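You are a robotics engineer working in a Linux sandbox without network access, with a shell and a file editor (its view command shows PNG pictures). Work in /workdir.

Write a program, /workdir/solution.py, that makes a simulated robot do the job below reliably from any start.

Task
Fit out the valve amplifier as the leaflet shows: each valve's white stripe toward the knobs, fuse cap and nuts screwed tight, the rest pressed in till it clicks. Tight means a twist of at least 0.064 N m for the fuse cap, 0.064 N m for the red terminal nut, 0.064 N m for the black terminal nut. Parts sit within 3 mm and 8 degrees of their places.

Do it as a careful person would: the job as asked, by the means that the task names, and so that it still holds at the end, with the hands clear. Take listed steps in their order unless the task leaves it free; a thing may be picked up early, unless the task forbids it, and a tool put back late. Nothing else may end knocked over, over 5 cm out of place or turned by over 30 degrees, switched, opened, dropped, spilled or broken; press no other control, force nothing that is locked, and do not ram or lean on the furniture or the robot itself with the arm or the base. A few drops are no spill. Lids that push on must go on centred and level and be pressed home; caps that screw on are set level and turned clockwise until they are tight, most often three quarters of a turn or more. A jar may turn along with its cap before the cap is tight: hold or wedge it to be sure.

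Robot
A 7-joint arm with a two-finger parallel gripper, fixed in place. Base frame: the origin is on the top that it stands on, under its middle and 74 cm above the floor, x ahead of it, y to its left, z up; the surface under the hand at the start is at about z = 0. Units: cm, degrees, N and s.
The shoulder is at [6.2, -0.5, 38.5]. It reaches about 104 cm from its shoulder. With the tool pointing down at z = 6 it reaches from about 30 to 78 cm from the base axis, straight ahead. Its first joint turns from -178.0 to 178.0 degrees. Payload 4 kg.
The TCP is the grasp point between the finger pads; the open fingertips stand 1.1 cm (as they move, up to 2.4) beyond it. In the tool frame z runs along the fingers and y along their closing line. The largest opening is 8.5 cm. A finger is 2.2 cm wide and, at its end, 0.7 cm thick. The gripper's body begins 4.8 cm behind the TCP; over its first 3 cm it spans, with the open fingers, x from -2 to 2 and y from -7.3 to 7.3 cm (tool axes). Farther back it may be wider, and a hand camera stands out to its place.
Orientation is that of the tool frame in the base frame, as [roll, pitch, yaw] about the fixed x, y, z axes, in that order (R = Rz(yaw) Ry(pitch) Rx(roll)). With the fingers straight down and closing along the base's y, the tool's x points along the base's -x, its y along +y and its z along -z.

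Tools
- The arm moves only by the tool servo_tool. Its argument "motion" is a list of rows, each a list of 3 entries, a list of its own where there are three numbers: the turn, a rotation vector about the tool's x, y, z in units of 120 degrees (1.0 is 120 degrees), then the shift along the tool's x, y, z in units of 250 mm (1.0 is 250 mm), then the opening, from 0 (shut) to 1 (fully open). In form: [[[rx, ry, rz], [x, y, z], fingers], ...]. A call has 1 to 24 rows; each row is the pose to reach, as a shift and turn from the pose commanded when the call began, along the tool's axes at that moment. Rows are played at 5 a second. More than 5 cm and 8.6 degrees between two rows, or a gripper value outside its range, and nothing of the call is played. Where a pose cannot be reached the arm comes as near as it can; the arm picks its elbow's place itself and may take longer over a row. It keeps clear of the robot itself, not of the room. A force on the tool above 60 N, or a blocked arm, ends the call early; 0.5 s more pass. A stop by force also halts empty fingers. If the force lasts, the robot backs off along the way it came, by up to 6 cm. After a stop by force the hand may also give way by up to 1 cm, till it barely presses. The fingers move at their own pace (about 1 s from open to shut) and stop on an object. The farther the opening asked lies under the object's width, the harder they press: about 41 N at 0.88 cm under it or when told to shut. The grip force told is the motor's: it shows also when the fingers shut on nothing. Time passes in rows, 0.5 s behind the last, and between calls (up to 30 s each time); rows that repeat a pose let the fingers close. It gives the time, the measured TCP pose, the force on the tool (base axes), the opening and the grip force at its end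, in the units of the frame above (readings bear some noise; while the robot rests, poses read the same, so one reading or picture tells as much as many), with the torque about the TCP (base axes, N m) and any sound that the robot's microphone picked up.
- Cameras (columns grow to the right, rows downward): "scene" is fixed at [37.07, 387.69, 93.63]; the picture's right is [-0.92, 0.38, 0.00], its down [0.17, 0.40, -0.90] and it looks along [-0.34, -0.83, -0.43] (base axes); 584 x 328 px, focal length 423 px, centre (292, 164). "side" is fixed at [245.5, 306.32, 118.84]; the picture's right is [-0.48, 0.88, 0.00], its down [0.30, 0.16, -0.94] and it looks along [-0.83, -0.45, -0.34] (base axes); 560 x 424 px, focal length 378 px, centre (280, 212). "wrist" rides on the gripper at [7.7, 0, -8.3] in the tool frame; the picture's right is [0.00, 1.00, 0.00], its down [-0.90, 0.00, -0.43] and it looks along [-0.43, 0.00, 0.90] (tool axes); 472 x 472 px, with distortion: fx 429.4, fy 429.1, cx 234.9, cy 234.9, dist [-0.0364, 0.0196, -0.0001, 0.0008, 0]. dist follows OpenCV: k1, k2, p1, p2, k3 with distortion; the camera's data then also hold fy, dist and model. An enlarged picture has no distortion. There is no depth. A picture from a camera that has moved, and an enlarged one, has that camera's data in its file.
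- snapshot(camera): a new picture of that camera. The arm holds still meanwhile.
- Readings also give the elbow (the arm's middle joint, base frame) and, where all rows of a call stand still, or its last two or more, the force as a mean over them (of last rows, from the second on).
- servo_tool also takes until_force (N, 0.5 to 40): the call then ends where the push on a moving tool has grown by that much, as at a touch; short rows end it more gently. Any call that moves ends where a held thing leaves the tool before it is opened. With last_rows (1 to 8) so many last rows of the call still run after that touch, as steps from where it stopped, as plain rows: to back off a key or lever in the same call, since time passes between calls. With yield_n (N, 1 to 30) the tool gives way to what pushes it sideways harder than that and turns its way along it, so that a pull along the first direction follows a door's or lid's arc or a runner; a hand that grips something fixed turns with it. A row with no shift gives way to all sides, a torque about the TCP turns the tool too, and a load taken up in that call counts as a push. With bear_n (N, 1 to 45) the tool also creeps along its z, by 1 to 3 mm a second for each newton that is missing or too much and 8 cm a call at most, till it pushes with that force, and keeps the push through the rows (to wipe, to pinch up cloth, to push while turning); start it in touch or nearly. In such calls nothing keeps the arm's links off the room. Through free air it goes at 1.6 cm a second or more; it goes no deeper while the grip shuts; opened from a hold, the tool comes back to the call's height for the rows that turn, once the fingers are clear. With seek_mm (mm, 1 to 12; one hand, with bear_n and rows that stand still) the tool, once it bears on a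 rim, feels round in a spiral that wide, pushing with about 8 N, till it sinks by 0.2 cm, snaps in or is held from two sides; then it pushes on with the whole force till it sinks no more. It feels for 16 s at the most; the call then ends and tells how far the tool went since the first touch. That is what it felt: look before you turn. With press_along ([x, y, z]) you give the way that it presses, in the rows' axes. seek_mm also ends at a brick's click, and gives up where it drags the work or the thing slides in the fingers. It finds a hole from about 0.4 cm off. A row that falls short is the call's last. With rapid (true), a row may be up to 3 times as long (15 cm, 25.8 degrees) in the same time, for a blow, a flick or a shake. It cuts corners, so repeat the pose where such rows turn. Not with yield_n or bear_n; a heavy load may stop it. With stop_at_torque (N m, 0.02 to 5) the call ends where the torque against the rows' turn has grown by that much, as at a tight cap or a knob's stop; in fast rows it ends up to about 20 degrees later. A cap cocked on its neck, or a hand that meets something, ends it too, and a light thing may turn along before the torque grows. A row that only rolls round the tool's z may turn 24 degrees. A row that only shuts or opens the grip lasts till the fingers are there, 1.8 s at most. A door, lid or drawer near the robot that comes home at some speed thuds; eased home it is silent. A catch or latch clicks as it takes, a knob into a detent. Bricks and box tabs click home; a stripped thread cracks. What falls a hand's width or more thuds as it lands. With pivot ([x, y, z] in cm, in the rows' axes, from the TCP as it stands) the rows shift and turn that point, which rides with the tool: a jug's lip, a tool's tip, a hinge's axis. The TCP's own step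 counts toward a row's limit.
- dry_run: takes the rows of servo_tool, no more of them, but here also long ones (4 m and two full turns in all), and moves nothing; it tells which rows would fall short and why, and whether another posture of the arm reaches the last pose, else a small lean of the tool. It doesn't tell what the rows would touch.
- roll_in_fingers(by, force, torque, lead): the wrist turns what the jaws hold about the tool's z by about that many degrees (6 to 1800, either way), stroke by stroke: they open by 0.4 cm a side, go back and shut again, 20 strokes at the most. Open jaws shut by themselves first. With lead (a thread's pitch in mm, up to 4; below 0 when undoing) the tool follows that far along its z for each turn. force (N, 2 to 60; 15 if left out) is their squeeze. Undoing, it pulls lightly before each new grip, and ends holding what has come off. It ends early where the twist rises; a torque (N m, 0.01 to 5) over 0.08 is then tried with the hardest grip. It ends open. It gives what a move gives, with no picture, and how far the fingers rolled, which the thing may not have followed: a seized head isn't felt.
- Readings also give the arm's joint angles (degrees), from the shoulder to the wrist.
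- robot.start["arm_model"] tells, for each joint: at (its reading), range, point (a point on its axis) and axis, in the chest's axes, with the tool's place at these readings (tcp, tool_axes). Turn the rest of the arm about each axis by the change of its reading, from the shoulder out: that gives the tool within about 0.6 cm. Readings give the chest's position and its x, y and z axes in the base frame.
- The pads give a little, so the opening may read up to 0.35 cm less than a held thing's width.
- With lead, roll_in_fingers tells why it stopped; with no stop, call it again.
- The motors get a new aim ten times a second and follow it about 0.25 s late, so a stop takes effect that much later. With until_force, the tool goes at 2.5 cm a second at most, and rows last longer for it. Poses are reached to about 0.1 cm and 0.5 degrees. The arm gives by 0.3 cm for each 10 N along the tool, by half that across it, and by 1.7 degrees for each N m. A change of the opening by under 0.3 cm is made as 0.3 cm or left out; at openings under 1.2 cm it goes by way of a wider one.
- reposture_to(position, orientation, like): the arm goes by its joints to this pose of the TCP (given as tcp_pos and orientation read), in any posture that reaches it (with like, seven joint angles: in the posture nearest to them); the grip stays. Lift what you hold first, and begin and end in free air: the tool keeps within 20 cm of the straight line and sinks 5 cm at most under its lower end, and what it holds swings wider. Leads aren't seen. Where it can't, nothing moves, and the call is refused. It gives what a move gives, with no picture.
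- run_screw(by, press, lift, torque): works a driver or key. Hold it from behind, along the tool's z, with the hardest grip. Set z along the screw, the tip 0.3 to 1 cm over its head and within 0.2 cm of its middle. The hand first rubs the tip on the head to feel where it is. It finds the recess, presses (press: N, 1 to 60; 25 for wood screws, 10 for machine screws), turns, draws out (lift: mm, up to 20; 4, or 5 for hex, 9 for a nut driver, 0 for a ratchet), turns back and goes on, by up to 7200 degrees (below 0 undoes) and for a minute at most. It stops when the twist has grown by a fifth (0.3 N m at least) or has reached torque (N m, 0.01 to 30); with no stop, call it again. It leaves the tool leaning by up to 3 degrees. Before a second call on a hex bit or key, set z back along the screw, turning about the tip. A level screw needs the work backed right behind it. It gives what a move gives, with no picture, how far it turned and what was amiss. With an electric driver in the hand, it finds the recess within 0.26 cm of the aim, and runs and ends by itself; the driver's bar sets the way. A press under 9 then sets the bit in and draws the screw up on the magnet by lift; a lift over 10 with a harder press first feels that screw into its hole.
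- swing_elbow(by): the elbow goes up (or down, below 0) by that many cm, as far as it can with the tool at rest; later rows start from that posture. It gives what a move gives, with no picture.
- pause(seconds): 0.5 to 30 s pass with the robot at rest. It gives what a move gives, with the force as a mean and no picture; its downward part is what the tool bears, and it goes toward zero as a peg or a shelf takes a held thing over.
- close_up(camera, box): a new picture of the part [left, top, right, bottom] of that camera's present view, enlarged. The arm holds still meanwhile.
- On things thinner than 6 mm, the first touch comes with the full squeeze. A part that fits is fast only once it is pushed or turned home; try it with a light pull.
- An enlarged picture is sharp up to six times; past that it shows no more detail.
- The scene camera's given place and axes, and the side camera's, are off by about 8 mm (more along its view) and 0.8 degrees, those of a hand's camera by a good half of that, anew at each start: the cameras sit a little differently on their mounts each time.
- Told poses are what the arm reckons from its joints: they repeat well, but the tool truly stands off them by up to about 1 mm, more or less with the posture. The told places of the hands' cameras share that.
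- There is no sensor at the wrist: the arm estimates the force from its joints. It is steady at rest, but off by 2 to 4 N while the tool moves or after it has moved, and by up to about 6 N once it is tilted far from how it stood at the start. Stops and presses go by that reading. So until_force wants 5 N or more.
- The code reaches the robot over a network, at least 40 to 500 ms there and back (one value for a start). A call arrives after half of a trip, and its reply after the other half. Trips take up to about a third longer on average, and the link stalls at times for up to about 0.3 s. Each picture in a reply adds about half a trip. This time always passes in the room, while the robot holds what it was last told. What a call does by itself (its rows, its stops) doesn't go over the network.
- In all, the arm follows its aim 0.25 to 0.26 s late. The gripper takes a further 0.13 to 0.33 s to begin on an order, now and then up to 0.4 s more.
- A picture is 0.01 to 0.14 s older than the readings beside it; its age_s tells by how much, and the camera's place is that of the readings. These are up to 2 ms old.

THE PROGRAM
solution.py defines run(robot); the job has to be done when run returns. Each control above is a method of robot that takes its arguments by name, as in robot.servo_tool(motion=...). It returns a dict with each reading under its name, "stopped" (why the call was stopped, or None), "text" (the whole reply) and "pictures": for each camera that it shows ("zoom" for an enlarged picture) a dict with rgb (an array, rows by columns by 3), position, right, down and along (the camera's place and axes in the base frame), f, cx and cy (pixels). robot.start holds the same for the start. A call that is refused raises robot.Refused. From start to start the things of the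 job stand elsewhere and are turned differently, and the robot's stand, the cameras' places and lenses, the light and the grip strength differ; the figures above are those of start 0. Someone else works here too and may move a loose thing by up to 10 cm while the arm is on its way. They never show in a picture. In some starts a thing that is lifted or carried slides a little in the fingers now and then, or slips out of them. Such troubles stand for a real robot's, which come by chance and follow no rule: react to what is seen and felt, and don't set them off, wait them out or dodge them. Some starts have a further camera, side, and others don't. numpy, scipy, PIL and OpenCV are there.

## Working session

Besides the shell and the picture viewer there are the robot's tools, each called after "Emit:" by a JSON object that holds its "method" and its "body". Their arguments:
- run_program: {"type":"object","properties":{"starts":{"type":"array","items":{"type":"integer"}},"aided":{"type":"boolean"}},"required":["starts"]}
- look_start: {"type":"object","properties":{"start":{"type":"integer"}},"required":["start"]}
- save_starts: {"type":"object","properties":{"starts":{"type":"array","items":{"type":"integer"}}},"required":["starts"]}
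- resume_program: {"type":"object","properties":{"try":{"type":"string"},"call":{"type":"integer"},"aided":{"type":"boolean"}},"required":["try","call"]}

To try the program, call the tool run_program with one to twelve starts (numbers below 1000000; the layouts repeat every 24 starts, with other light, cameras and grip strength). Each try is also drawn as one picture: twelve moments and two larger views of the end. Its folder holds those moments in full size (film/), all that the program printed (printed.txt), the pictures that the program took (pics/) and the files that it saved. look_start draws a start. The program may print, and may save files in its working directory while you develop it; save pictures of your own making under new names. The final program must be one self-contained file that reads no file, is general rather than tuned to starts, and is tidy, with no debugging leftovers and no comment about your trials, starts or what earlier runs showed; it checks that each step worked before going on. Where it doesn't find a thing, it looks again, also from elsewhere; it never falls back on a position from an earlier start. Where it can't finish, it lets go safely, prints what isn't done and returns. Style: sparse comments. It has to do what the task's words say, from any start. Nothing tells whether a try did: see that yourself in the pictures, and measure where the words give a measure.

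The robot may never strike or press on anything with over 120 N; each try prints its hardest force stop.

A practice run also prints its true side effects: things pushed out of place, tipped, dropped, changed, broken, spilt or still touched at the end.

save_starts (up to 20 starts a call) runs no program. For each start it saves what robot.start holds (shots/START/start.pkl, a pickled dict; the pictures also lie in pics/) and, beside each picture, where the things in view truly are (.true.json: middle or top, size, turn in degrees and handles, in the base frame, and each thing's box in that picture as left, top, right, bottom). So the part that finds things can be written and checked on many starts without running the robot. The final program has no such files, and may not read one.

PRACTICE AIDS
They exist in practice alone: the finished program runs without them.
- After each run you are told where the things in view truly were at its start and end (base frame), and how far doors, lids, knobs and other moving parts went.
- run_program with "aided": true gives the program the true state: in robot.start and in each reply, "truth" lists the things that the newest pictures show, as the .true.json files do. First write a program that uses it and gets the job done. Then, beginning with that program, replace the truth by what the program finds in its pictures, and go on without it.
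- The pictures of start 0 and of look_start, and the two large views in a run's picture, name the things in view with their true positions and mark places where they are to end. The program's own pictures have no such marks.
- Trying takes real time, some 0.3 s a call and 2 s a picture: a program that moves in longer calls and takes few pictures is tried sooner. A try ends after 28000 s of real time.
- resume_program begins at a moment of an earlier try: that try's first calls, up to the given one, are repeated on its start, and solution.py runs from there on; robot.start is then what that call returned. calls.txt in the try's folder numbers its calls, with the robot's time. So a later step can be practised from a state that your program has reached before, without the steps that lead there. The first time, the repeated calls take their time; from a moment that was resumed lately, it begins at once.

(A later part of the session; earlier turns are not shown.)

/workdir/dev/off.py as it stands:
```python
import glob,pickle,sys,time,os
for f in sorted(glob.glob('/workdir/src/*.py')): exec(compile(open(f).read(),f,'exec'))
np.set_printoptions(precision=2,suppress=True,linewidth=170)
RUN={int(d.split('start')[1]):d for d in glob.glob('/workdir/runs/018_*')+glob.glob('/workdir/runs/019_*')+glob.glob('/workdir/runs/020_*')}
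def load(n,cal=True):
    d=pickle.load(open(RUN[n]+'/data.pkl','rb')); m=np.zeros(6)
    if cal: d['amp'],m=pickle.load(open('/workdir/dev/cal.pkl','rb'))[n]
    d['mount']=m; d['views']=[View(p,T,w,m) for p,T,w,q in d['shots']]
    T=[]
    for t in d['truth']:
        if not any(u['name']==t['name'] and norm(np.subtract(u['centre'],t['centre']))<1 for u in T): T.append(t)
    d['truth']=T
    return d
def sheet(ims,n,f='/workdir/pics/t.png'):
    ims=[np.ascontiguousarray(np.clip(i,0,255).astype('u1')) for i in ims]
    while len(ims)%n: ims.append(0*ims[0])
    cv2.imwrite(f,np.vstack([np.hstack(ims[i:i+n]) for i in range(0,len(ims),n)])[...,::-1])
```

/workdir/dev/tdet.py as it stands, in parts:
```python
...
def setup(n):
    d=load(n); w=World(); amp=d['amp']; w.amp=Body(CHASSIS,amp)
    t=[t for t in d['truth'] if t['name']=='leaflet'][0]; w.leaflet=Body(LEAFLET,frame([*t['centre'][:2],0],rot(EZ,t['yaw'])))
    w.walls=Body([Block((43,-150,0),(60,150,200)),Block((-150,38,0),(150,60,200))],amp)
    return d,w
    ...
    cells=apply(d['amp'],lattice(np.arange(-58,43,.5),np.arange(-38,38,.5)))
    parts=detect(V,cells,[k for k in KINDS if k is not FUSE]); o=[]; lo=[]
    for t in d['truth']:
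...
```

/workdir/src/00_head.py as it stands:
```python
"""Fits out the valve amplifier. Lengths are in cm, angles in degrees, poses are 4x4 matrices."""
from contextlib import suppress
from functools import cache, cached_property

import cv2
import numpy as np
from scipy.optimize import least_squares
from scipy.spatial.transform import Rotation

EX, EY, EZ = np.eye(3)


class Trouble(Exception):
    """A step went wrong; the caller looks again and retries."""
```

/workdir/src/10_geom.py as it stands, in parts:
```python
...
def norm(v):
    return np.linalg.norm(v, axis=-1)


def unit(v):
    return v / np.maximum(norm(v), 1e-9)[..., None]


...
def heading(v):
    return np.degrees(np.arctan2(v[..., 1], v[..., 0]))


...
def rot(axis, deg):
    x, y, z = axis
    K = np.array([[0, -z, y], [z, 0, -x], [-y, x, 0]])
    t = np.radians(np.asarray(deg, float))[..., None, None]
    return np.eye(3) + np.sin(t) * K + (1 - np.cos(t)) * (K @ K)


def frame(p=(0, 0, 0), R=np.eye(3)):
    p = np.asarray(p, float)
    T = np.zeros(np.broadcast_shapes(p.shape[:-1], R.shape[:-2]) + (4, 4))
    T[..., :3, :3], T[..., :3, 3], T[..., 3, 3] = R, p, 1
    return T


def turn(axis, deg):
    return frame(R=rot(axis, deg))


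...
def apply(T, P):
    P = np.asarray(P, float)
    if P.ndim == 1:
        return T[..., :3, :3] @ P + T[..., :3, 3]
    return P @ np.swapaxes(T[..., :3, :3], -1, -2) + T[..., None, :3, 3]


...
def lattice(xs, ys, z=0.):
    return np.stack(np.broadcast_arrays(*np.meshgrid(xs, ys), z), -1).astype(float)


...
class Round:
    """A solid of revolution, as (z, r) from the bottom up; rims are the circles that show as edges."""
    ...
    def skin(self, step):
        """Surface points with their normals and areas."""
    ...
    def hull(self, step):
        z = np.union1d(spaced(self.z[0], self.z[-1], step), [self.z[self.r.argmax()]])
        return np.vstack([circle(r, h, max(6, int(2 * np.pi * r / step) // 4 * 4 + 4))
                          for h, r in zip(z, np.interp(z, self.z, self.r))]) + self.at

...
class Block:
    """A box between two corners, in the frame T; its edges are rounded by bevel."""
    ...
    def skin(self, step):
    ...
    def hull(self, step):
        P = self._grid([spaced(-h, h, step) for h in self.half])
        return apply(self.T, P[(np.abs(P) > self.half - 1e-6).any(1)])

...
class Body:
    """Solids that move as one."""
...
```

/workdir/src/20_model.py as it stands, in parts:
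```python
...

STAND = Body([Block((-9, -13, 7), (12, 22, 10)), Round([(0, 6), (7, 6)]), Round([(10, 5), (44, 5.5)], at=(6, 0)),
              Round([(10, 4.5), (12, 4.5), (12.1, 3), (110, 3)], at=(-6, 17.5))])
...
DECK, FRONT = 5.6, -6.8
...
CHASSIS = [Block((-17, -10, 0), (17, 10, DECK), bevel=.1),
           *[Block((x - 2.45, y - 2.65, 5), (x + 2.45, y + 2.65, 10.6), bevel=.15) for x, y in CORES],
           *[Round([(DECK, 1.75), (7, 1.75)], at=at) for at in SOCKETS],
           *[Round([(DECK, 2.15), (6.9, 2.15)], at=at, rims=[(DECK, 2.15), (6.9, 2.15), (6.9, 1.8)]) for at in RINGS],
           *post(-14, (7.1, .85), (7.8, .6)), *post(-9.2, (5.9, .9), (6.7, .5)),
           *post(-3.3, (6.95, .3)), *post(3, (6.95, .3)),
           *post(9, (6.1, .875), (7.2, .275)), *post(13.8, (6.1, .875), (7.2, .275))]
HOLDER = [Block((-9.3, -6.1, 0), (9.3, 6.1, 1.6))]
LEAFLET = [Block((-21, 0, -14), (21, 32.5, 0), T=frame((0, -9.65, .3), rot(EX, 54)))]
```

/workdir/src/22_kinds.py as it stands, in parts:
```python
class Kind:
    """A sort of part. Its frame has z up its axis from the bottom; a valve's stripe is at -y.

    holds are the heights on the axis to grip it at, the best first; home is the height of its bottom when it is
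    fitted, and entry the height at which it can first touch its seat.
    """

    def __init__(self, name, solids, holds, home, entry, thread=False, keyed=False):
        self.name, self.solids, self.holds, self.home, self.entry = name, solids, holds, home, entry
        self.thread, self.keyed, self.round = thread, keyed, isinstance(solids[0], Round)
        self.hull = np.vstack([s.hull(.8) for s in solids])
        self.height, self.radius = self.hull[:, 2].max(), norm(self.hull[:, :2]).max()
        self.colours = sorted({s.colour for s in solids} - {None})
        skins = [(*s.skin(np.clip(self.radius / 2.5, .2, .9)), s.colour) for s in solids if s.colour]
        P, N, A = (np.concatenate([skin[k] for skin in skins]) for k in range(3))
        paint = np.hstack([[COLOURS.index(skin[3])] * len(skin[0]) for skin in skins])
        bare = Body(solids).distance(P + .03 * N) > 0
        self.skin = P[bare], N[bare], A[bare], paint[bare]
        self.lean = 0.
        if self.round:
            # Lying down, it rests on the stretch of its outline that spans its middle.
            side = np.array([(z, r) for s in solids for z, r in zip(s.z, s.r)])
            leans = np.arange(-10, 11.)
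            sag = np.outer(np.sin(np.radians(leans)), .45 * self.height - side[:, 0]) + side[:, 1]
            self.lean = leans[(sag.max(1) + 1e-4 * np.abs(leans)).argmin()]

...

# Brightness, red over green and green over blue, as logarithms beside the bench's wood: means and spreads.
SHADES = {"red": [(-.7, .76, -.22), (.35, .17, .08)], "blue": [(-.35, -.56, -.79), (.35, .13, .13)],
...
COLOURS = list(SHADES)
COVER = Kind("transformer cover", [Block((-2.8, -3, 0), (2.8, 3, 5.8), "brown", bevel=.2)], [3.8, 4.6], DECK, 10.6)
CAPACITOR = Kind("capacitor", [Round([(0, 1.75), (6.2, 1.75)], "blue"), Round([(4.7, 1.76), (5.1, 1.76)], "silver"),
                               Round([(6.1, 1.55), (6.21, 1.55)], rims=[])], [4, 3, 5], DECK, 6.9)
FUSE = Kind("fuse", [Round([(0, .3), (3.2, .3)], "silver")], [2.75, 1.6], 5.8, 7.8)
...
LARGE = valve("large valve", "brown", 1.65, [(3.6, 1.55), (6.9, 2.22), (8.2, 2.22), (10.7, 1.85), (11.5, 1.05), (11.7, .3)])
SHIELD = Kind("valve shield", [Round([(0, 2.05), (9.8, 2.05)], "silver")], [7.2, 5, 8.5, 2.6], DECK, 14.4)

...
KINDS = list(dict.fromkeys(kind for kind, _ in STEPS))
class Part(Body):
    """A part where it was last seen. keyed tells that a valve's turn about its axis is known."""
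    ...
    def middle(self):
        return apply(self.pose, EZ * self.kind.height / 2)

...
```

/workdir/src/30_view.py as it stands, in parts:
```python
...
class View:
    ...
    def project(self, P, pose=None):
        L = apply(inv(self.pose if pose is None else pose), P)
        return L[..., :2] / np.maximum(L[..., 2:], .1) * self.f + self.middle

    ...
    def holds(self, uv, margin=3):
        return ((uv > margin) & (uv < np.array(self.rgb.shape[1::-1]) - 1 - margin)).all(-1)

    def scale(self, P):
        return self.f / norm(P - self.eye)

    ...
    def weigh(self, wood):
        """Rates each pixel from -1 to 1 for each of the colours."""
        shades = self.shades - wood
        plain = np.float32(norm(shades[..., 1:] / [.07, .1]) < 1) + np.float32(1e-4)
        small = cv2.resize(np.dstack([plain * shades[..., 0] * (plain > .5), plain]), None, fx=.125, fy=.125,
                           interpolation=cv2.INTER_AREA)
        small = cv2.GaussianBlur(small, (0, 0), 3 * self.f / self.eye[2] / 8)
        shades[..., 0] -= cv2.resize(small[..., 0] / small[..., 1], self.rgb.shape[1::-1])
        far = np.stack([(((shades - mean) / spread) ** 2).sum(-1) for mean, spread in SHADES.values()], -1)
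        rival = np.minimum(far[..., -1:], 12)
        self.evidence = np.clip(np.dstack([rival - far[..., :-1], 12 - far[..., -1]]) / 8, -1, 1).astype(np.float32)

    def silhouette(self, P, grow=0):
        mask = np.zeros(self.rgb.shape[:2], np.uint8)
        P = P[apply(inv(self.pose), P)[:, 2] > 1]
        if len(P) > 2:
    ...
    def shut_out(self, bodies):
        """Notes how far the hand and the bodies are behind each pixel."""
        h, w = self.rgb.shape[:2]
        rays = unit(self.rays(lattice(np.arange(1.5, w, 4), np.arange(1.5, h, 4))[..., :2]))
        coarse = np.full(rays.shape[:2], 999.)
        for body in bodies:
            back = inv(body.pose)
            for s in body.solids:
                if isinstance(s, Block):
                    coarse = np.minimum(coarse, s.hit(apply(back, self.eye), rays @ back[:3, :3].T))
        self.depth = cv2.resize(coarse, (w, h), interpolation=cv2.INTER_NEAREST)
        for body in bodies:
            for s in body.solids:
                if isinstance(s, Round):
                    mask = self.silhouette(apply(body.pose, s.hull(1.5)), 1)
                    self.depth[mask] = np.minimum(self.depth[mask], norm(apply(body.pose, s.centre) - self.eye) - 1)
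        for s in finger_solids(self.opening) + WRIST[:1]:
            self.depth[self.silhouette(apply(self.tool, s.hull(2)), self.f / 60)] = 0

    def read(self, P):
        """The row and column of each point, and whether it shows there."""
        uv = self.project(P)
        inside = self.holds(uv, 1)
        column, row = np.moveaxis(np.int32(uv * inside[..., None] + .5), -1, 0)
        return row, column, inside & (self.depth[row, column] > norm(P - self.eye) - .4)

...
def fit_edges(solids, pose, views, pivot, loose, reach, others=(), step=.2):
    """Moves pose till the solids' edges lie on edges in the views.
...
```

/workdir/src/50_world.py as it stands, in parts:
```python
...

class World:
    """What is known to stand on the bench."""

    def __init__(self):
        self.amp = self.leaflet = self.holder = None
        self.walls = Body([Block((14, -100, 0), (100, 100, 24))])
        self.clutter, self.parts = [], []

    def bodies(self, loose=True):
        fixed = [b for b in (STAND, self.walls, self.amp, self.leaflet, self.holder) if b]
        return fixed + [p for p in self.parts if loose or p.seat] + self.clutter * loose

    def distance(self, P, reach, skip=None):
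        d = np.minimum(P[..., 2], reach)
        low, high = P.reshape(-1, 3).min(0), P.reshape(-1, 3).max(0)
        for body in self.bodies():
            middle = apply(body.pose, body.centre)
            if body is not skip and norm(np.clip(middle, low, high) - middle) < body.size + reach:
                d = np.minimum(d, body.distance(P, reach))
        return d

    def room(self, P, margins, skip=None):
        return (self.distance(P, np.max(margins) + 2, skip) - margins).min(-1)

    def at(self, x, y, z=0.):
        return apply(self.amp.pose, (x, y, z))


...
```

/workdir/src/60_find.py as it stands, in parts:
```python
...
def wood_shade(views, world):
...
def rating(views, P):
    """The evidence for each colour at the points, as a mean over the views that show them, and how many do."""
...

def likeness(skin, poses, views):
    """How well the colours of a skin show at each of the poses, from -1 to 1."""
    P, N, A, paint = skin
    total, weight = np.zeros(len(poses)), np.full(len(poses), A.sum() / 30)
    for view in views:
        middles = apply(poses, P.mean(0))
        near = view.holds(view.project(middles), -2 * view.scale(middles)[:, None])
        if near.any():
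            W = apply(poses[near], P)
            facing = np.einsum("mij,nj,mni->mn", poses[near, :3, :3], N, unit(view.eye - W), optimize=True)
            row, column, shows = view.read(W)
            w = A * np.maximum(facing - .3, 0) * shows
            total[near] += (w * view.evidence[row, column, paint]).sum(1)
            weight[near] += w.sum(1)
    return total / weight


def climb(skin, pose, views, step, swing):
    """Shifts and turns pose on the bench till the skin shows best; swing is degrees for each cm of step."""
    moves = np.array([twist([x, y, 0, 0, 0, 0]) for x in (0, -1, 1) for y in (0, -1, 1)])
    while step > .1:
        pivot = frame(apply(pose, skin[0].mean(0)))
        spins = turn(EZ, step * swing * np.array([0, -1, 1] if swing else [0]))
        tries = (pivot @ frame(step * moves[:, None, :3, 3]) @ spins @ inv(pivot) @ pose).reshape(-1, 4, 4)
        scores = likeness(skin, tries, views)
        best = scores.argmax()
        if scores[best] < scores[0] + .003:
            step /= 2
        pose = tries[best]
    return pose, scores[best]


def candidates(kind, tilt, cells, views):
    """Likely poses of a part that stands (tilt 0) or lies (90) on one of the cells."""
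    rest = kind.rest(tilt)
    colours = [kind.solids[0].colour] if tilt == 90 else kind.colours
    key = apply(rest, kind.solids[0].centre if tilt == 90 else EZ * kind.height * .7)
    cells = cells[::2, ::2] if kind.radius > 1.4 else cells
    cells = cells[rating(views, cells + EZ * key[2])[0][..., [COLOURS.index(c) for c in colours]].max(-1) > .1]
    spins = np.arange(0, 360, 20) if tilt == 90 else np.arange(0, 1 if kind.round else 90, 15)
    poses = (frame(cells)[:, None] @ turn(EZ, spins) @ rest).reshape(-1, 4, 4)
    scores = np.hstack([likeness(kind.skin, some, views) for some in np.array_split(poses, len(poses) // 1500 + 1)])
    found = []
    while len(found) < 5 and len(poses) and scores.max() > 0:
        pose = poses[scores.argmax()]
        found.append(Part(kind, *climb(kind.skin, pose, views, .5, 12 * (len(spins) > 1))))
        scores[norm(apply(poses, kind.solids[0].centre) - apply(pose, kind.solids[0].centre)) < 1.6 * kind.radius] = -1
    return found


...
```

```bash
cd /workdir && python3 - <<'E'
s=open('src/60_find.py').read()
a=s.index('def candidates')
s=s[:a]+'''def candidates(kind, tilt, cells, views, world):
    """Likely poses of a part that stands (tilt 0) or lies (90) on one of the cells."""
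    rest = kind.rest(tilt)
    colours = [kind.solids[0].colour] if tilt == 90 else kind.colours
    key = apply(rest, kind.solids[0].centre if tilt == 90 else EZ * kind.height * .7)
    cells = cells[::2, ::2] if kind.radius > 1.4 else cells
    cells = cells[rating(views, cells + EZ * key[2])[0][..., [COLOURS.index(c) for c in colours]].max(-1) > .1]
    spins = np.arange(0, 360, 20) if tilt == 90 else np.arange(0, 1 if kind.round else 90, 15)
    poses = (frame(cells)[:, None] @ turn(EZ, spins) @ rest).reshape(-1, 4, 4)
    if len(poses):
        poses = poses[world.fixed(apply(poses, np.outer([.2, .5, .8], EZ * kind.height))).min(1) > .3 * kind.radius]
    scores = np.hstack([likeness(kind.skin, some, views) for some in np.array_split(poses, len(poses) // 1500 + 1)])
    found = []
    while len(found) < 6 and len(poses) and scores.max() > -.1:
        pose = poses[scores.argmax()]
        found.append(Part(kind, *climb(kind.skin, pose, views, .5, 12 * (len(spins) > 1))))
        scores[norm(apply(poses, kind.solids[0].centre) - apply(pose, kind.solids[0].centre)) < 1.6 * kind.radius] = -1
    return [p for p in found if world.fixed(apply(p.pose, kind.hull)).min() > -.8]


def explain(views, body):
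    for view in views:
        for s in body.solids:
            view.evidence[view.silhouette(apply(body.pose, s.hull(.8)), .12 * view.scale(body.pose[:3, 3]))] = -.01


def detect(views, cells, kinds, world):
    """The parts on the cells. The one that explains the most goes first and hides its pixels from the rest."""
    parts = []
    for tall in (True, False):
        found = [part for kind in kinds if (kind.height > 4) == tall
                 for tilt in ((0, 90) if kind.round and tall else (0,)) for part in candidates(kind, tilt, cells, views, world)]
        while found := [p for p in found if p.score > .3]:
            best = max(found, key=lambda p: p.score * p.kind.skin[2].sum() ** .25)
            parts.append(best)
            explain(views, best)
            found = [p for p in found if p is not best and best.distance(apply(p.pose, p.kind.hull)).min() > -.5]
            for p in found:
                if norm(p.middle - best.middle) < 20:
                    p.score = likeness(p.kind.skin, p.pose[None], views)[0]
    return parts
'''
open('src/60_find.py','w').write(s)
s=open('src/30_view.py').read()
s=s.replace('''12 - far[..., -1]]) / 8, -1, 1).astype(np.float32)
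''','''12 - far[..., -1]]) / 8, -1, 1).astype(np.float32)
        # Before a wall, the leaflet or the robot, a colourless pixel proves nothing.
        before = (self.depth < 999)[..., None] & np.isin(COLOURS, ("grey", "black", "silver", "glass"))
        self.evidence[before] = np.minimum(self.evidence[before], 0)
''')
open('src/30_view.py','w').write(s)
s=open('src/50_world.py').read()
s=s.replace('''    def room(self''','''    def fixed(self, P):
        return np.min([b.distance(P) for b in self.bodies(loose=False) if b is not self.holder], 0)

    def room(self''')
open('src/50_world.py','w').write(s)
E
sed -i 's/if k is not FUSE\])/if k is not FUSE],w)/' dev/tdet.py
export OMP_NUM_THREADS=1 OPENBLAS_NUM_THREADS=1; (python3 dev/tdet.py `seq 0 9` > /tmp/a.txt & python3 dev/tdet.py `seq 10 19` >/tmp/b.txt; wait); cat /tmp/a.txt /tmp/b.txt
```

```text
0 3 6 [(0.48, 'large valve', 0.61), (0.7, 'valve shield', 0.2)] 0.61 [] [('large valve', [90.0, 16.0, 6.0], 0, 0.59), ('large valve', [93.0, 13.0, 6.0], 0, 0.58), ('large valve', [10.0, -2.0, 2.0], 84, 0.49), ('valve shield', [-9.0, 4.0, 2.0], 90, 0.42), ('fuse cap', [-9.0, -3.0, 1.0], 0, 0.35)]
1 2 5 [(0.67, 'small knob', 0.07), (0.7, 'black terminal nut', 0.09)] 0.4 [] [('large valve', [57.0, 80.0, 6.0], 0, 0.59), ('fuse cap', [10.0, -2.0, 1.0], 0, 0.5), ('fuse cap', [10.0, 3.0, 1.0], 0, 0.4)]
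2 3 5 [(0.62, 'transformer cover', 0.33), (0.65, 'fuse cap', 0.11)] 0.45 [('MISS', 'large valve', [55.7, -3.1, 6.3], 0)] [('large valve', [96.0, 12.0, 6.0], 0, 0.59), ('large valve', [9.0, -0.0, 2.0], 84, 0.44), ('medium valve', [56.0, -3.0, 5.0], 0, 0.4)]
3 3 6 [(0.73, 'valve shield', 0.14), (0.75, 'black terminal nut', 0.1)] 0.33 [] [('large valve', [91.0, 16.0, 6.0], 0, 0.59), ('valve shield', [-9.0, 3.0, 2.0], 90, 0.36)]
4 2 6 [(0.62, 'fuse cap', 0.14), (0.64, 'transformer cover', 0.05)] 0.37 [] [('large valve', [57.0, 74.0, 6.0], 0, 0.57), ('fuse cap', [10.0, 1.0, 1.0], 0, 0.58), ('fuse cap', [11.0, -2.0, 1.0], 0, 0.44)]
5 3 6 [(0.77, 'fuse cap', 0.13), (0.77, 'small valve', 0.07)] 0.42 [('MISS', 'large valve', [41.6, 37.2, 6.3], 0)] [('large valve', [57.0, 74.0, 6.0], 0, 0.59), ('medium valve', [42.0, 37.0, 5.0], 0, 0.59), ('fuse cap', [10.0, -1.0, 1.0], 0, 0.44)]
6 3 6 [(0.78, 'valve shield', 0.26), (0.78, 'valve shield', 0.52)] 0.52 [] [('large valve', [93.0, 12.0, 6.0], 0, 0.59), ('large valve', [96.0, 9.0, 6.0], 0, 0.57), ('large valve', [9.0, -0.0, 2.0], 84, 0.43)]
7 3 6 [(0.74, 'valve shield', 0.42), (0.75, 'small valve', 0.36)] 0.42 [('MISS', 'fuse cap', [28.9, -50.7, 1.2], 0)] [('large valve', [97.0, 10.0, 6.0], 0, 0.59), ('large valve', [93.0, 13.0, 6.0], 0, 0.57), ('large valve', [9.0, -0.0, 2.0], 84, 0.4), ('black terminal nut', [29.0, -51.0, 1.0], 0, 0.77)]
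8 3 6 [(0.74, 'valve shield', 0.15), (0.76, 'fuse cap', 0.1)] 0.28 [] [('large valve', [57.0, 74.0, 6.0], 0, 0.55), ('fuse cap', [10.0, -1.0, 1.0], 0, 0.37), ('fuse cap', [10.0, 3.0, 1.0], 0, 0.32)]
9 3 5 [(0.65, 'small valve', 0.34), (0.73, 'valve shield', 0.19)] 0.34 [('MISS', 'capacitor', [17.6, -31.6, 3.1], 0)] [('large valve', [93.0, 13.0, 6.0], 0, 0.58), ('large valve', [10.0, 1.0, 2.0], 84, 0.33)]
10 3 6 [(0.74, 'fuse cap', 0.18), (0.76, 'large valve', 0.15)] 0.34 [] [('valve shield', [9.0, -1.0, 2.0], 90, 0.66), ('large valve', [52.0, 80.0, 6.0], 0, 0.59), ('black terminal nut', [7.0, -7.0, 1.0], 0, 0.39)]
11 3 7 [(0.61, 'black terminal nut', 0.18), (0.67, 'fuse cap', 0.11)] 0.29 [] [('large valve', [57.0, 80.0, 6.0], 0, 0.59), ('fuse cap', [10.0, -2.0, 1.0], 0, 0.43), ('black terminal nut', [10.0, 2.0, 1.0], 0, 0.42), ('fuse cap', [11.0, 1.0, 1.0], 0, 0.34)]
12 2 6 [(0.32, 'black terminal nut', 0.07), (0.72, 'valve shield', 0.27)] 0.27 [] [('large valve', [96.0, 11.0, 6.0], 0, 0.59), ('large valve', [9.0, 2.0, 2.0], 84, 0.43)]
13 3 6 [(0.77, 'small valve', 0.29), (0.77, 'transformer cover', 0.55)] 0.55 [] [('large valve', [57.0, 79.0, 6.0], 0, 0.59), ('fuse cap', [10.0, -1.0, 1.0], 0, 0.52), ('fuse cap', [10.0, -2.0, 1.0], 0, 0.4), ('fuse cap', [10.0, 2.0, 1.0], 0, 0.4)]
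14 3 6 [(0.56, 'medium valve', 0.12), (0.69, 'black terminal nut', 0.1)] 0.44 [('MISS', 'valve shield', [42.3, 18.8, 4.9], 0)] [('large valve', [89.0, 16.0, 6.0], 0, 0.58), ('valve shield', [-9.0, 3.0, 2.0], 90, 0.43)]
15 2 6 [(0.51, 'fuse cap', 0.08), (0.7, 'red terminal nut', 0.12)] 0.38 [('MISS', 'small valve', [44.9, 14.5, 4.2], 0)] [('large valve', [94.0, 11.0, 6.0], 0, 0.58), ('large valve', [9.0, -0.0, 2.0], 84, 0.37)]
16 3 5 [(0.55, 'transformer cover', 0.24), (0.67, 'black terminal nut', 0.11)] 0.24 [('MISS', 'small valve', [58.3, 6.8, 4.6], 0)] [('large valve', [89.0, 11.0, 6.0], 0, 0.59), ('valve shield', [-9.0, -1.0, 2.0], 90, 0.48), ('large valve', [85.0, 12.0, 6.0], 0, 0.49), ('large valve', [8.0, -5.0, 2.0], 84, 0.41)]
17 3 5 [(0.63, 'valve shield', 0.3), (0.7, 'fuse cap', 0.23)] 0.45 [] [('large valve', [98.0, 9.0, 6.0], 0, 0.59), ('large valve', [93.0, 12.0, 6.0], 0, 0.58), ('large valve', [9.0, 3.0, 2.0], 84, 0.45)]
18 2 5 [(0.68, 'transformer cover', 0.59), (0.76, 'small valve', 0.14)] 0.59 [('MISS', 'capacitor', [32.3, -21.2, 3.1], 0)] [('large valve', [58.0, 74.0, 6.0], 0, 0.54), ('large valve', [9.0, -3.0, 2.0], 84, 0.4), ('black terminal nut', [10.0, 4.0, 1.0], 0, 0.35)]
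19 2 6 [(0.72, 'small knob', 0.07), (0.73, 'black terminal nut', 0.09)] 0.35 [('MISS', 'large valve', [59.3, 0.4, 6.3], 0)] [('large valve', [96.0, 16.0, 6.0], 0, 0.58), ('valve shield', [9.0, 2.0, 2.0], 90, 0.48), ('medium valve', [59.0, 1.0, 5.0], 0, 0.52)]
```

```bash
cd /workdir && cat > /tmp/c.py <<'E'
__name__='x'; exec(open('/workdir/dev/tdet.py').read())
ims=[]
for n,idx in((4,(8,9,19,12)),(0,(20,18,11,13))):
    d,w=setup(n)
    for i in idx:
        v=d['views'][i]; v.shut_out(w.bodies()); im=np.ascontiguousarray((255*(v.rgb/255)**.7).astype('u1'))
        e=np.abs(cv2.Laplacian(np.minimum(v.depth,90),-1))>6; im[e]=(0,255,0)
        ims.append(cv2.resize(im,(400,400),interpolation=cv2.INTER_AREA))
sheet(ims,4)
E
python3 /tmp/c.py
```

```text
(no output)
```

View /workdir/pics/t.png

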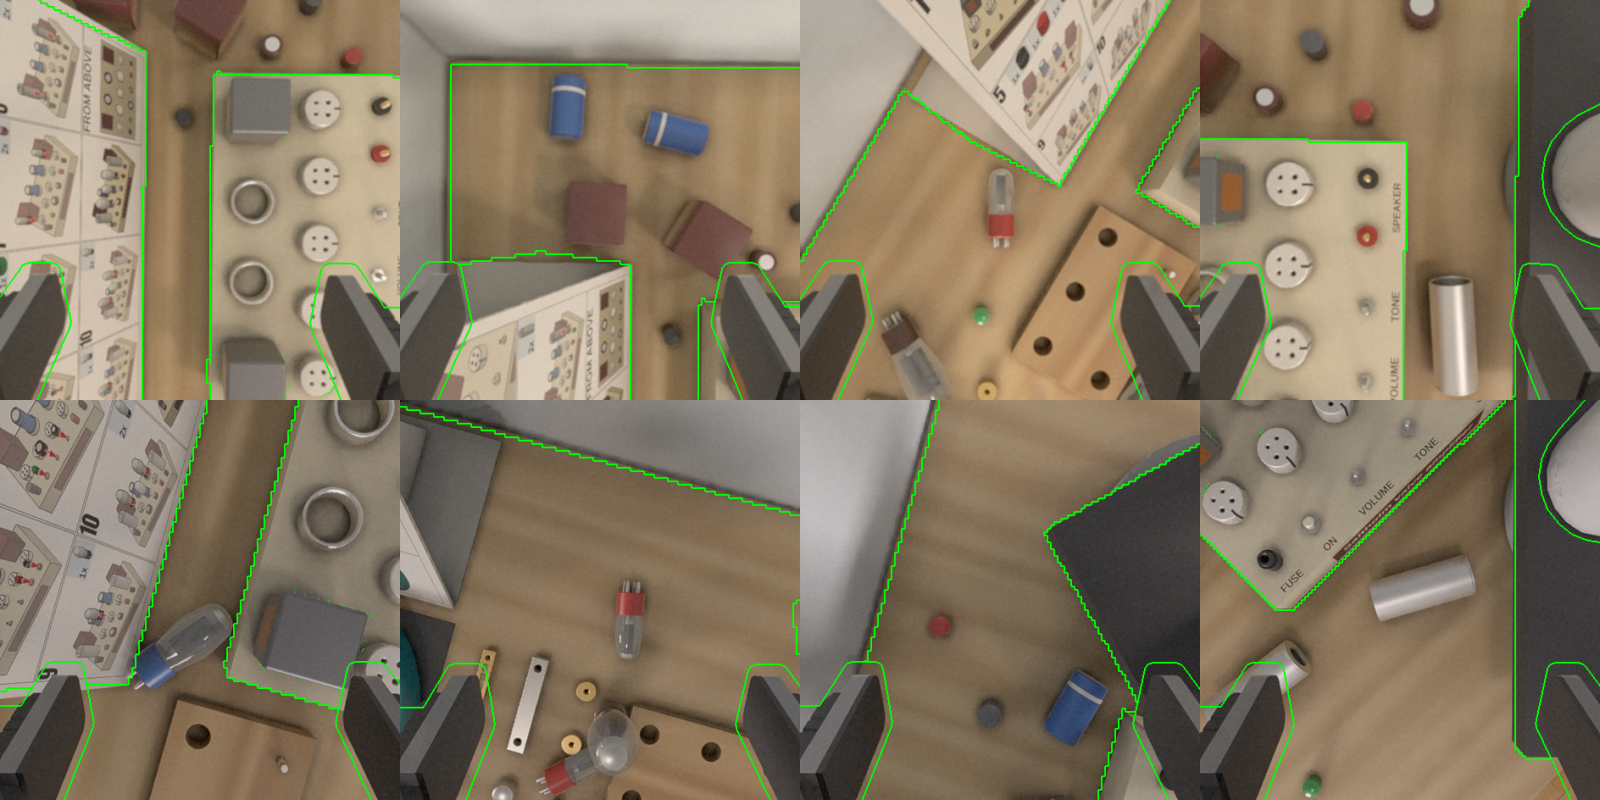

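```bash
cd /workdir && python3 - <<'E'
s=open('src/20_model.py').read()
s=s.replace("Round([(0, 6), (7, 6)])","Round([(0, 10.3), (7, 10.3)])")
s=s.replace('''HOLDER = [Block((-9.3, -6.1, 0), (9.3, 6.1, 1.6))]
LEAFLET = [Block((-21, 0, -14), (21, 32.5, 0), T=frame((0, -9.65, .3), rot(EX, 54)))]
''','''HOLDER = [Block((-9.3, -6.1, 0), (9.3, 6.1, 1.6), "plank")]
SLOPE = frame((0, -9.65, .2), rot(EX, 54))
LEAFLET = [Block((-21, 0, -.2), (21, 32.5, 0), T=SLOPE), Block((-21, 0, -14), (21, 32.5, -.2), T=SLOPE)]
''')
open('src/20_model.py','w').write(s)

s=open('src/22_kinds.py').read()
s=s.replace('''thread=False, keyed=False):''','''thread=False, keyed=False, shiny=False):''')
s=s.replace('''        skins = [(*s.skin(np.clip(self.radius / 2.5, .2, .9)), s.colour) for s in solids if s.colour]
        P, N, A = (np.concatenate([skin[k] for skin in skins]) for k in range(3))
        paint = np.hstack([[COLOURS.index(skin[3])] * len(skin[0]) for skin in skins])
        bare = Body(solids).distance(P + .03 * N) > 0
        self.skin = P[bare], N[bare], A[bare], paint[bare]
''','''        self.skin = Skin(solids, np.clip(self.radius / 2.5, .2, .9), shiny)
''')
s=s.replace('''class Kind:''','''class Skin:
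    """The painted outside of some solids, as points. Shiny sides mirror the bench."""

    def __init__(self, solids, step, shiny=False):
        patches = [(*s.skin(step), s.colour) for s in solids if s.colour]
        P, N, A = (np.concatenate([patch[k] for patch in patches]) for k in range(3))
        paint = np.hstack([[COLOURS.index(patch[3])] * len(patch[0]) for patch in patches])
        bare = Body(solids).distance(P + .005 * N) > 0
        self.points, self.normals, self.paint, self.shiny = P[bare], N[bare], paint[bare], shiny
        self.area, self.middle = A[bare].sum(), P.mean(0)
        self.weights = A[bare] * np.where(self.paint == COLOURS.index("glass"), .4, 1)


class Kind:''')
s=s.replace('bevel=.2)], [3.8, 4.6], DECK, 10.6)','bevel=.2)], [3.8, 4.6], DECK, 10.6,\n             shiny=True)')
s=s.replace('Round([(6.1, 1.55), (6.21, 1.55)], rims=[])]','Round([(6.1, 1.55), (6.21, 1.55)], "silver", rims=[])]')
s=s.replace('[Round([(0, 2.05), (9.8, 2.05)], "silver")], [7.2, 5, 8.5, 2.6], DECK, 14.4)','[Round([(0, 2.05), (9.8, 2.05)], "silver")], [7.2, 5, 8.5, 2.6], DECK, 14.4, shiny=True)')
a=s.index('# Brightness'); b=s.index('COVER = '); blk=s[a:b]; s=blk+'\n\n'+s[:a]+s[b:]
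open('src/22_kinds.py','w').write(s)

s=open('src/60_find.py').read()
a=s.index('def likeness'); b=s.index('def climb')
s=s[:a]+'''def likeness(skin, poses, views):
    """How well the colours of a skin show at each of the poses, from -1 to 1."""
    total, weight = np.zeros(len(poses)), np.full(len(poses), skin.weights.sum() / 30)
    middles = apply(poses, skin.middle)
    for view in views:
        near = view.holds(view.project(middles), -2 * view.scale(middles)[:, None])
        if near.any():
            W = apply(poses[near], skin.points)
            N, back = skin.normals @ np.swapaxes(poses[near, :3, :3], 1, 2), unit(view.eye - W)
            facing = (N * back).sum(-1)
            row, column, shows = view.read(W)
            w = skin.weights * np.maximum(facing - .3, 0) * shows
            if skin.shiny:
                w *= np.where(2 * facing * N[..., 2] < back[..., 2], .15, 1)
            total[near] += (w * view.evidence[row, column, skin.paint]).sum(1)
            weight[near] += w.sum(1)
    return total / weight


'''+s[b:]
s=s.replace("apply(pose, skin[0].mean(0))","apply(pose, skin.middle)").replace("p.kind.skin[2].sum()","p.kind.skin.area")
s=s.replace('''else EZ * kind.height * .7)''','''else EZ * kind.height * .85)''')
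s+='''

def find_fixtures(world, views):
    """Places the walls, the leaflet and the valve holder, which stand round the amplifier."""
    amp = world.amp.pose
    ends = []
    for strip in (lattice(np.arange(-15, 30.), np.arange(30, 70, .5))[..., [1, 0, 2]],
                  lattice(np.arange(-50, -25.), np.arange(25, 65, .5))):
        rates, count = rating(views, apply(amp, strip))
        wooden = np.where(count > 0, rates[..., -1], -.2).mean(1)
        ends.append(strip[np.cumsum(wooden).argmax(), 0])
    world.fence(ends[0][0], ends[1][1])
    pose = world.leaflet.pose
    tries = [fit_edges(LEAFLET[:1], pose @ frame((x, y, 0)), views, pose, [1.5, 1.5, .01, .01, .01, 3], .8, step=.7)
             for x in (0, -2, 2) for y in (0, -1.5)]
    world.leaflet.pose = max(tries, key=lambda t: t[1])[0]


def find_holder(world, views):
    skin = Skin(HOLDER, 1.2)
    cells = world.cells[::3, ::3]
    cells = cells[rating(views, cells + 1.6 * EZ)[0][..., COLOURS.index("plank")] > 0]
    poses = (frame(cells, world.amp.pose[:3, :3])[:, None] @ turn(EZ, np.arange(-45, 46, 15))).reshape(-1, 4, 4)
    if len(poses):
        pose, _ = climb(skin, poses[likeness(skin, poses, views).argmax()], views, 1, 5)
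        pose, share = fit_edges(HOLDER, pose, views, pose, [.6, .6, .01, .01, .01, 3], .5, world.parts, .5)
        world.holder = Body(HOLDER, pose) if share > .25 else world.holder


def rescan(world, views, middle, radius):
    """Brings the loose parts and the clutter round middle up to date."""
    for view in views:
        view.shut_out(world.bodies(loose=False))
        view.weigh(world.wood)
    seen = (rating(views, world.cells + EZ)[1] > 0) & (norm(world.cells - middle * [1, 1, 0]) < radius)
    cells = np.where((seen & world.open_bench)[..., None], world.cells, -1000)
    found = detect(views, cells, [k for k in KINDS if k is not FUSE], world)
    kept = [p for p in world.parts if p.seat or p.kind is FUSE or norm((p.middle - middle)[:2]) > radius - 3
            or rating(views, p.middle[None] + [[0, 0, p.kind.radius]])[1][0] == 0]
    kept = [p for p in kept if p.seat or all(f.distance(p.middle[None])[0] > .3 for f in found)]
    world.parts = kept + found
    for part in kept:
        explain(views, part)
    world.clutter.mark(seen & world.open_bench, rating(views, world.cells + .8 * EZ)[0][..., -1] < -.3)
'''
open('src/60_find.py','w').write(s)

s=open('src/50_world.py').read()
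a=s.index('class World'); b=s.index('    def distance')
s=s[:a]+'''class Clutter:
    """Low things on the bench that are no parts, as a map of cells."""
    HEIGHT = 1.7

    def __init__(self, cells):
        self.cells, self.taken = cells, np.zeros(cells.shape[:2], bool)
        self.origin, self.axes = cells[0, 0], np.array([cells[1, 0], cells[0, 1]]) - cells[0, 0]
        self.mark(self.taken, self.taken)

    def mark(self, where, taken):
        self.taken = cv2.morphologyEx(np.uint8(np.where(where, taken, self.taken)), cv2.MORPH_OPEN, np.ones((2, 2))) > 0
        self.gap = np.minimum(distance_transform_edt(~self.taken) - distance_transform_edt(self.taken), 40) * CELL - CELL / 2

    def distance(self, P):
        at = (P - self.origin) @ self.axes.T / CELL ** 2
        aside = map_coordinates(self.gap, np.moveaxis(at, -1, 0), order=1, mode="nearest")
        above = P[..., 2] - self.HEIGHT
        return np.minimum(np.maximum(aside, above), 0) + np.hypot(np.maximum(aside, 0), np.maximum(above, 0))


class World:
    """What is known to stand on the bench. Till the amplifier is found, all of it counts as tall."""

    def __init__(self):
        self.amp = self.leaflet = self.holder = self.clutter = self.wood = self.cells = self.open_bench = None
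        self.walls, self.parts = Body([Block((14, -100, 0), (100, 100, 24))]), []

    def furnish(self, amp):
        self.amp, self.leaflet = Body(CHASSIS, amp), Body(LEAFLET, amp @ frame((0, 27.35, 0)))
        self.fence(42, 37)

    def fence(self, right, back):
        """The walls, and the end of the bench where other work lies."""
        amp = self.amp.pose
        self.walls = Body([Block((right, -150, 0), (right + 20, 150, 200)), Block((-150, back, 0), (150, back + 20, 200)),
                           Block((-150, -50, 0), (-62, back, 28))], amp)
        self.cells = apply(amp, lattice(np.arange(-60, 50, CELL), np.arange(-40, 45, CELL))) * [1, 1, 0]
        self.open_bench = (self.fixed(self.cells + .3 * EZ) > .3) & (STAND.distance(self.cells + 8.5 * EZ) > -1)
        self.clutter = Clutter(self.cells)

    def bodies(self, loose=True):
        fixed = [b for b in (STAND, self.walls, self.amp, self.leaflet, self.holder) if b]
        return fixed + [p for p in self.parts if loose or p.seat]

'''+s[b:]
s=s.replace("class Clutter","CELL = .4\n\n\nclass Clutter")
open('src/50_world.py','w').write(s)
s=open('src/00_head.py').read().replace('from scipy.optimize','from scipy.ndimage import distance_transform_edt, map_coordinates\nfrom scipy.optimize')
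open('src/00_head.py','w').write(s)
s=open('src/30_view.py').read()
s=s.replace('''        self.depth = cv2.resize(coarse''','''        self.depth = cv2.resize(coarse''')
open('src/30_view.py','w').write(s)
E
cat > dev/tdet.py <<'E'
exec(open('/workdir/dev/off.py').read())
K={k.name:k for k in KINDS}
def setup(n):
    d=load(n); w=World(); w.furnish(d['amp']); V=d['views'][8:]; A=d['views'][:3]+V
    w.wood=wood_shade(A,w)
    for v in A: v.shut_out([STAND,w.amp]); v.weigh(w.wood)
    find_fixtures(w,A); rescan(w,A,np.zeros(3),200)
    for v in A: v.weigh(w.wood)
    find_holder(w,A)
    return d,w
if __name__=='__main__':
  for n in map(int,sys.argv[1:]):
    t0=time.time(); d,w=setup(n); pickle.dump((w,),open(f'/tmp/w{n}.pkl','wb'))
    parts=list(w.parts); o=[]; lo=[]; fx=[]
    for t in d['truth']:
        if t['name'] in K and t['name']!='fuse':
            c=[p for p in parts if p.kind.name==t['name'] and norm(p.middle-t['centre'])<1.2 and abs(p.tilt-t['tilt'])<15]
            if c: parts.remove(c[0]); lo.append((round(float(c[0].score),2),t['name'][:9]))
            else: o.append(('MISS',t['name'],t['centre'],t['tilt']))
        for nm,b in(('leaflet',w.leaflet),('valve holder',w.holder)):
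            if t['name']==nm: fx+=[(b.pose[:2,3]-t['centre'][:2]).round(1),round(heading(b.pose[:3,0])-t['yaw'])] if b else [None]
    print(n,round(time.time()-t0),[round(float(s.centre[i]-10),1) for i,s in enumerate(w.walls.solids[:2])],*fx,sorted(lo)[:1],o,[(p.kind.name,p.middle.round().tolist(),round(p.tilt),round(float(p.score),2)) for p in parts],flush=True)
E
export OMP_NUM_THREADS=1 OPENBLAS_NUM_THREADS=1; (python3 dev/tdet.py `seq 0 9` > /tmp/a.txt & python3 dev/tdet.py `seq 10 19` >/tmp/b.txt; wait); cat /tmp/a.txt /tmp/b.txt
```

```text
0 23 [43.0, 38.0] [0.2 0.1] 0 [0. 0.] 0 [(0.75, 'red termi')] [('MISS', 'large valve', [65.5, 12.7, 5.9], 0)] [('valve shield', [66.0, 13.0, 5.0], 0, 0.45)]
1 21 [43.0, 38.0] [-0.  -0.1] 0 [ 0. -0.] 0 [(0.69, 'small kno')] [] []
2 20 [43.5, 38.5] [0.2 0. ] 0 [ 0.1 -0.1] 0 [(0.69, 'fuse cap')] [('MISS', 'large valve', [55.7, -3.1, 6.3], 0)] [('valve shield', [56.0, -3.0, 5.0], 0, 0.33)]
3 21 [43.0, 38.0] [ 0.1 -0.1] 0 [ 0.2 -0.1] 0 [(0.53, 'black ter')] [] []
4 19 [43.0, 38.0] [-0.1 -0.4] 0 [-0.  -0.1] 0 [(0.67, 'fuse cap')] [] []
5 20 [43.0, 38.0] [-0.  -0.3] 0 [0.  0.4] 0 [(0.38, 'large val')] [] [('capacitor', [41.0, 64.0, 3.0], 0, 0.35)]
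6 21 [43.0, 38.0] [-0.1 -0. ] 0 [-0.1 -0. ] 0 [(0.69, 'red termi')] [] [('black terminal nut', [66.0, 40.0, 1.0], 0, 0.7), ('black terminal nut', [68.0, 38.0, 1.0], 0, 0.67), ('black terminal nut', [69.0, 37.0, 1.0], 0, 0.57)]
7 21 [43.0, 38.0] [0.1 0.1] 0 [ 0. -0.] 0 [(0.66, 'small kno')] [('MISS', 'fuse cap', [28.9, -50.7, 1.2], 0)] [('black terminal nut', [29.0, -51.0, 1.0], 0, 0.77)]
8 21 [43.0, 38.0] [ 0.  -0.3] 0 [-0.  0.] 0 [(0.79, 'fuse cap')] [] []
9 20 [43.0, 38.5] [0.2 0.1] 0 [0.1 0.1] 0 [(0.54, 'capacitor')] [] []
10 21 [43.0, 38.0] [ 0.1 -0.1] 0 [0.  0.1] 0 [(0.75, 'large val')] [] []
11 22 [43.0, 38.0] [ 0.  -0.1] 0 [-0.   0.1] 0 [(0.38, 'black ter')] [] [('capacitor', [40.0, 69.0, 3.0], 0, 0.36)]
12 22 [43.0, 38.0] [0.1 0.1] 0 [-0.  0.] 0 [(0.72, 'large val')] [('MISS', 'black terminal nut', [16.2, -7.2, 0.9], 0)] []
13 20 [43.0, 38.0] [-0.1 -0.2] 0 [-0.2 -0.1] 0 [(0.73, 'small kno')] [] [('black terminal nut', [19.0, 80.0, 1.0], 0, 0.74), ('black terminal nut', [44.0, 80.0, 1.0], 0, 0.72), ('black terminal nut', [22.0, 80.0, 1.0], 0, 0.72), ('black terminal nut', [21.0, 80.0, 1.0], 0, 0.52)]
14 19 [43.0, 38.0] [0.2 0.1] 0 [-0.  0.] 0 [(0.64, 'black ter')] [('MISS', 'valve shield', [42.3, 18.8, 4.9], 0), ('MISS', 'medium valve', [40.4, 10.3, 5.0], 0)] [('capacitor', [40.0, 10.0, 3.0], 0, 0.53)]
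15 20 [43.0, 38.0] [0.3 0.2] 0 [0.1 0. ] 0 [(0.46, 'fuse cap')] [('MISS', 'small valve', [44.9, 14.5, 4.2], 0)] []
16 21 [43.0, 38.0] [0.  0.1] 0 [-0.  0.] 0 [(0.68, 'black ter')] [('MISS', 'small valve', [58.3, 6.8, 4.6], 0)] []
17 21 [43.0, 38.5] [0.1 0.1] 0 [0. 0.] 0 [-57.9 -57.9] 0 [(0.65, 'black ter')] [] []
18 20 [43.0, 38.5] [ 0.2 -0.2] 0 [0.1 0. ] 0 [(0.55, 'capacitor')] [] []
19 21 [43.0, 38.0] [0.2 0.1] 0 [-0.7  0.9] -8 [(0.73, 'small kno')] [('MISS', 'large valve', [59.3, 0.4, 6.3], 0)] [('valve shield', [59.0, 0.0, 5.0], 0, 0.43)]
```

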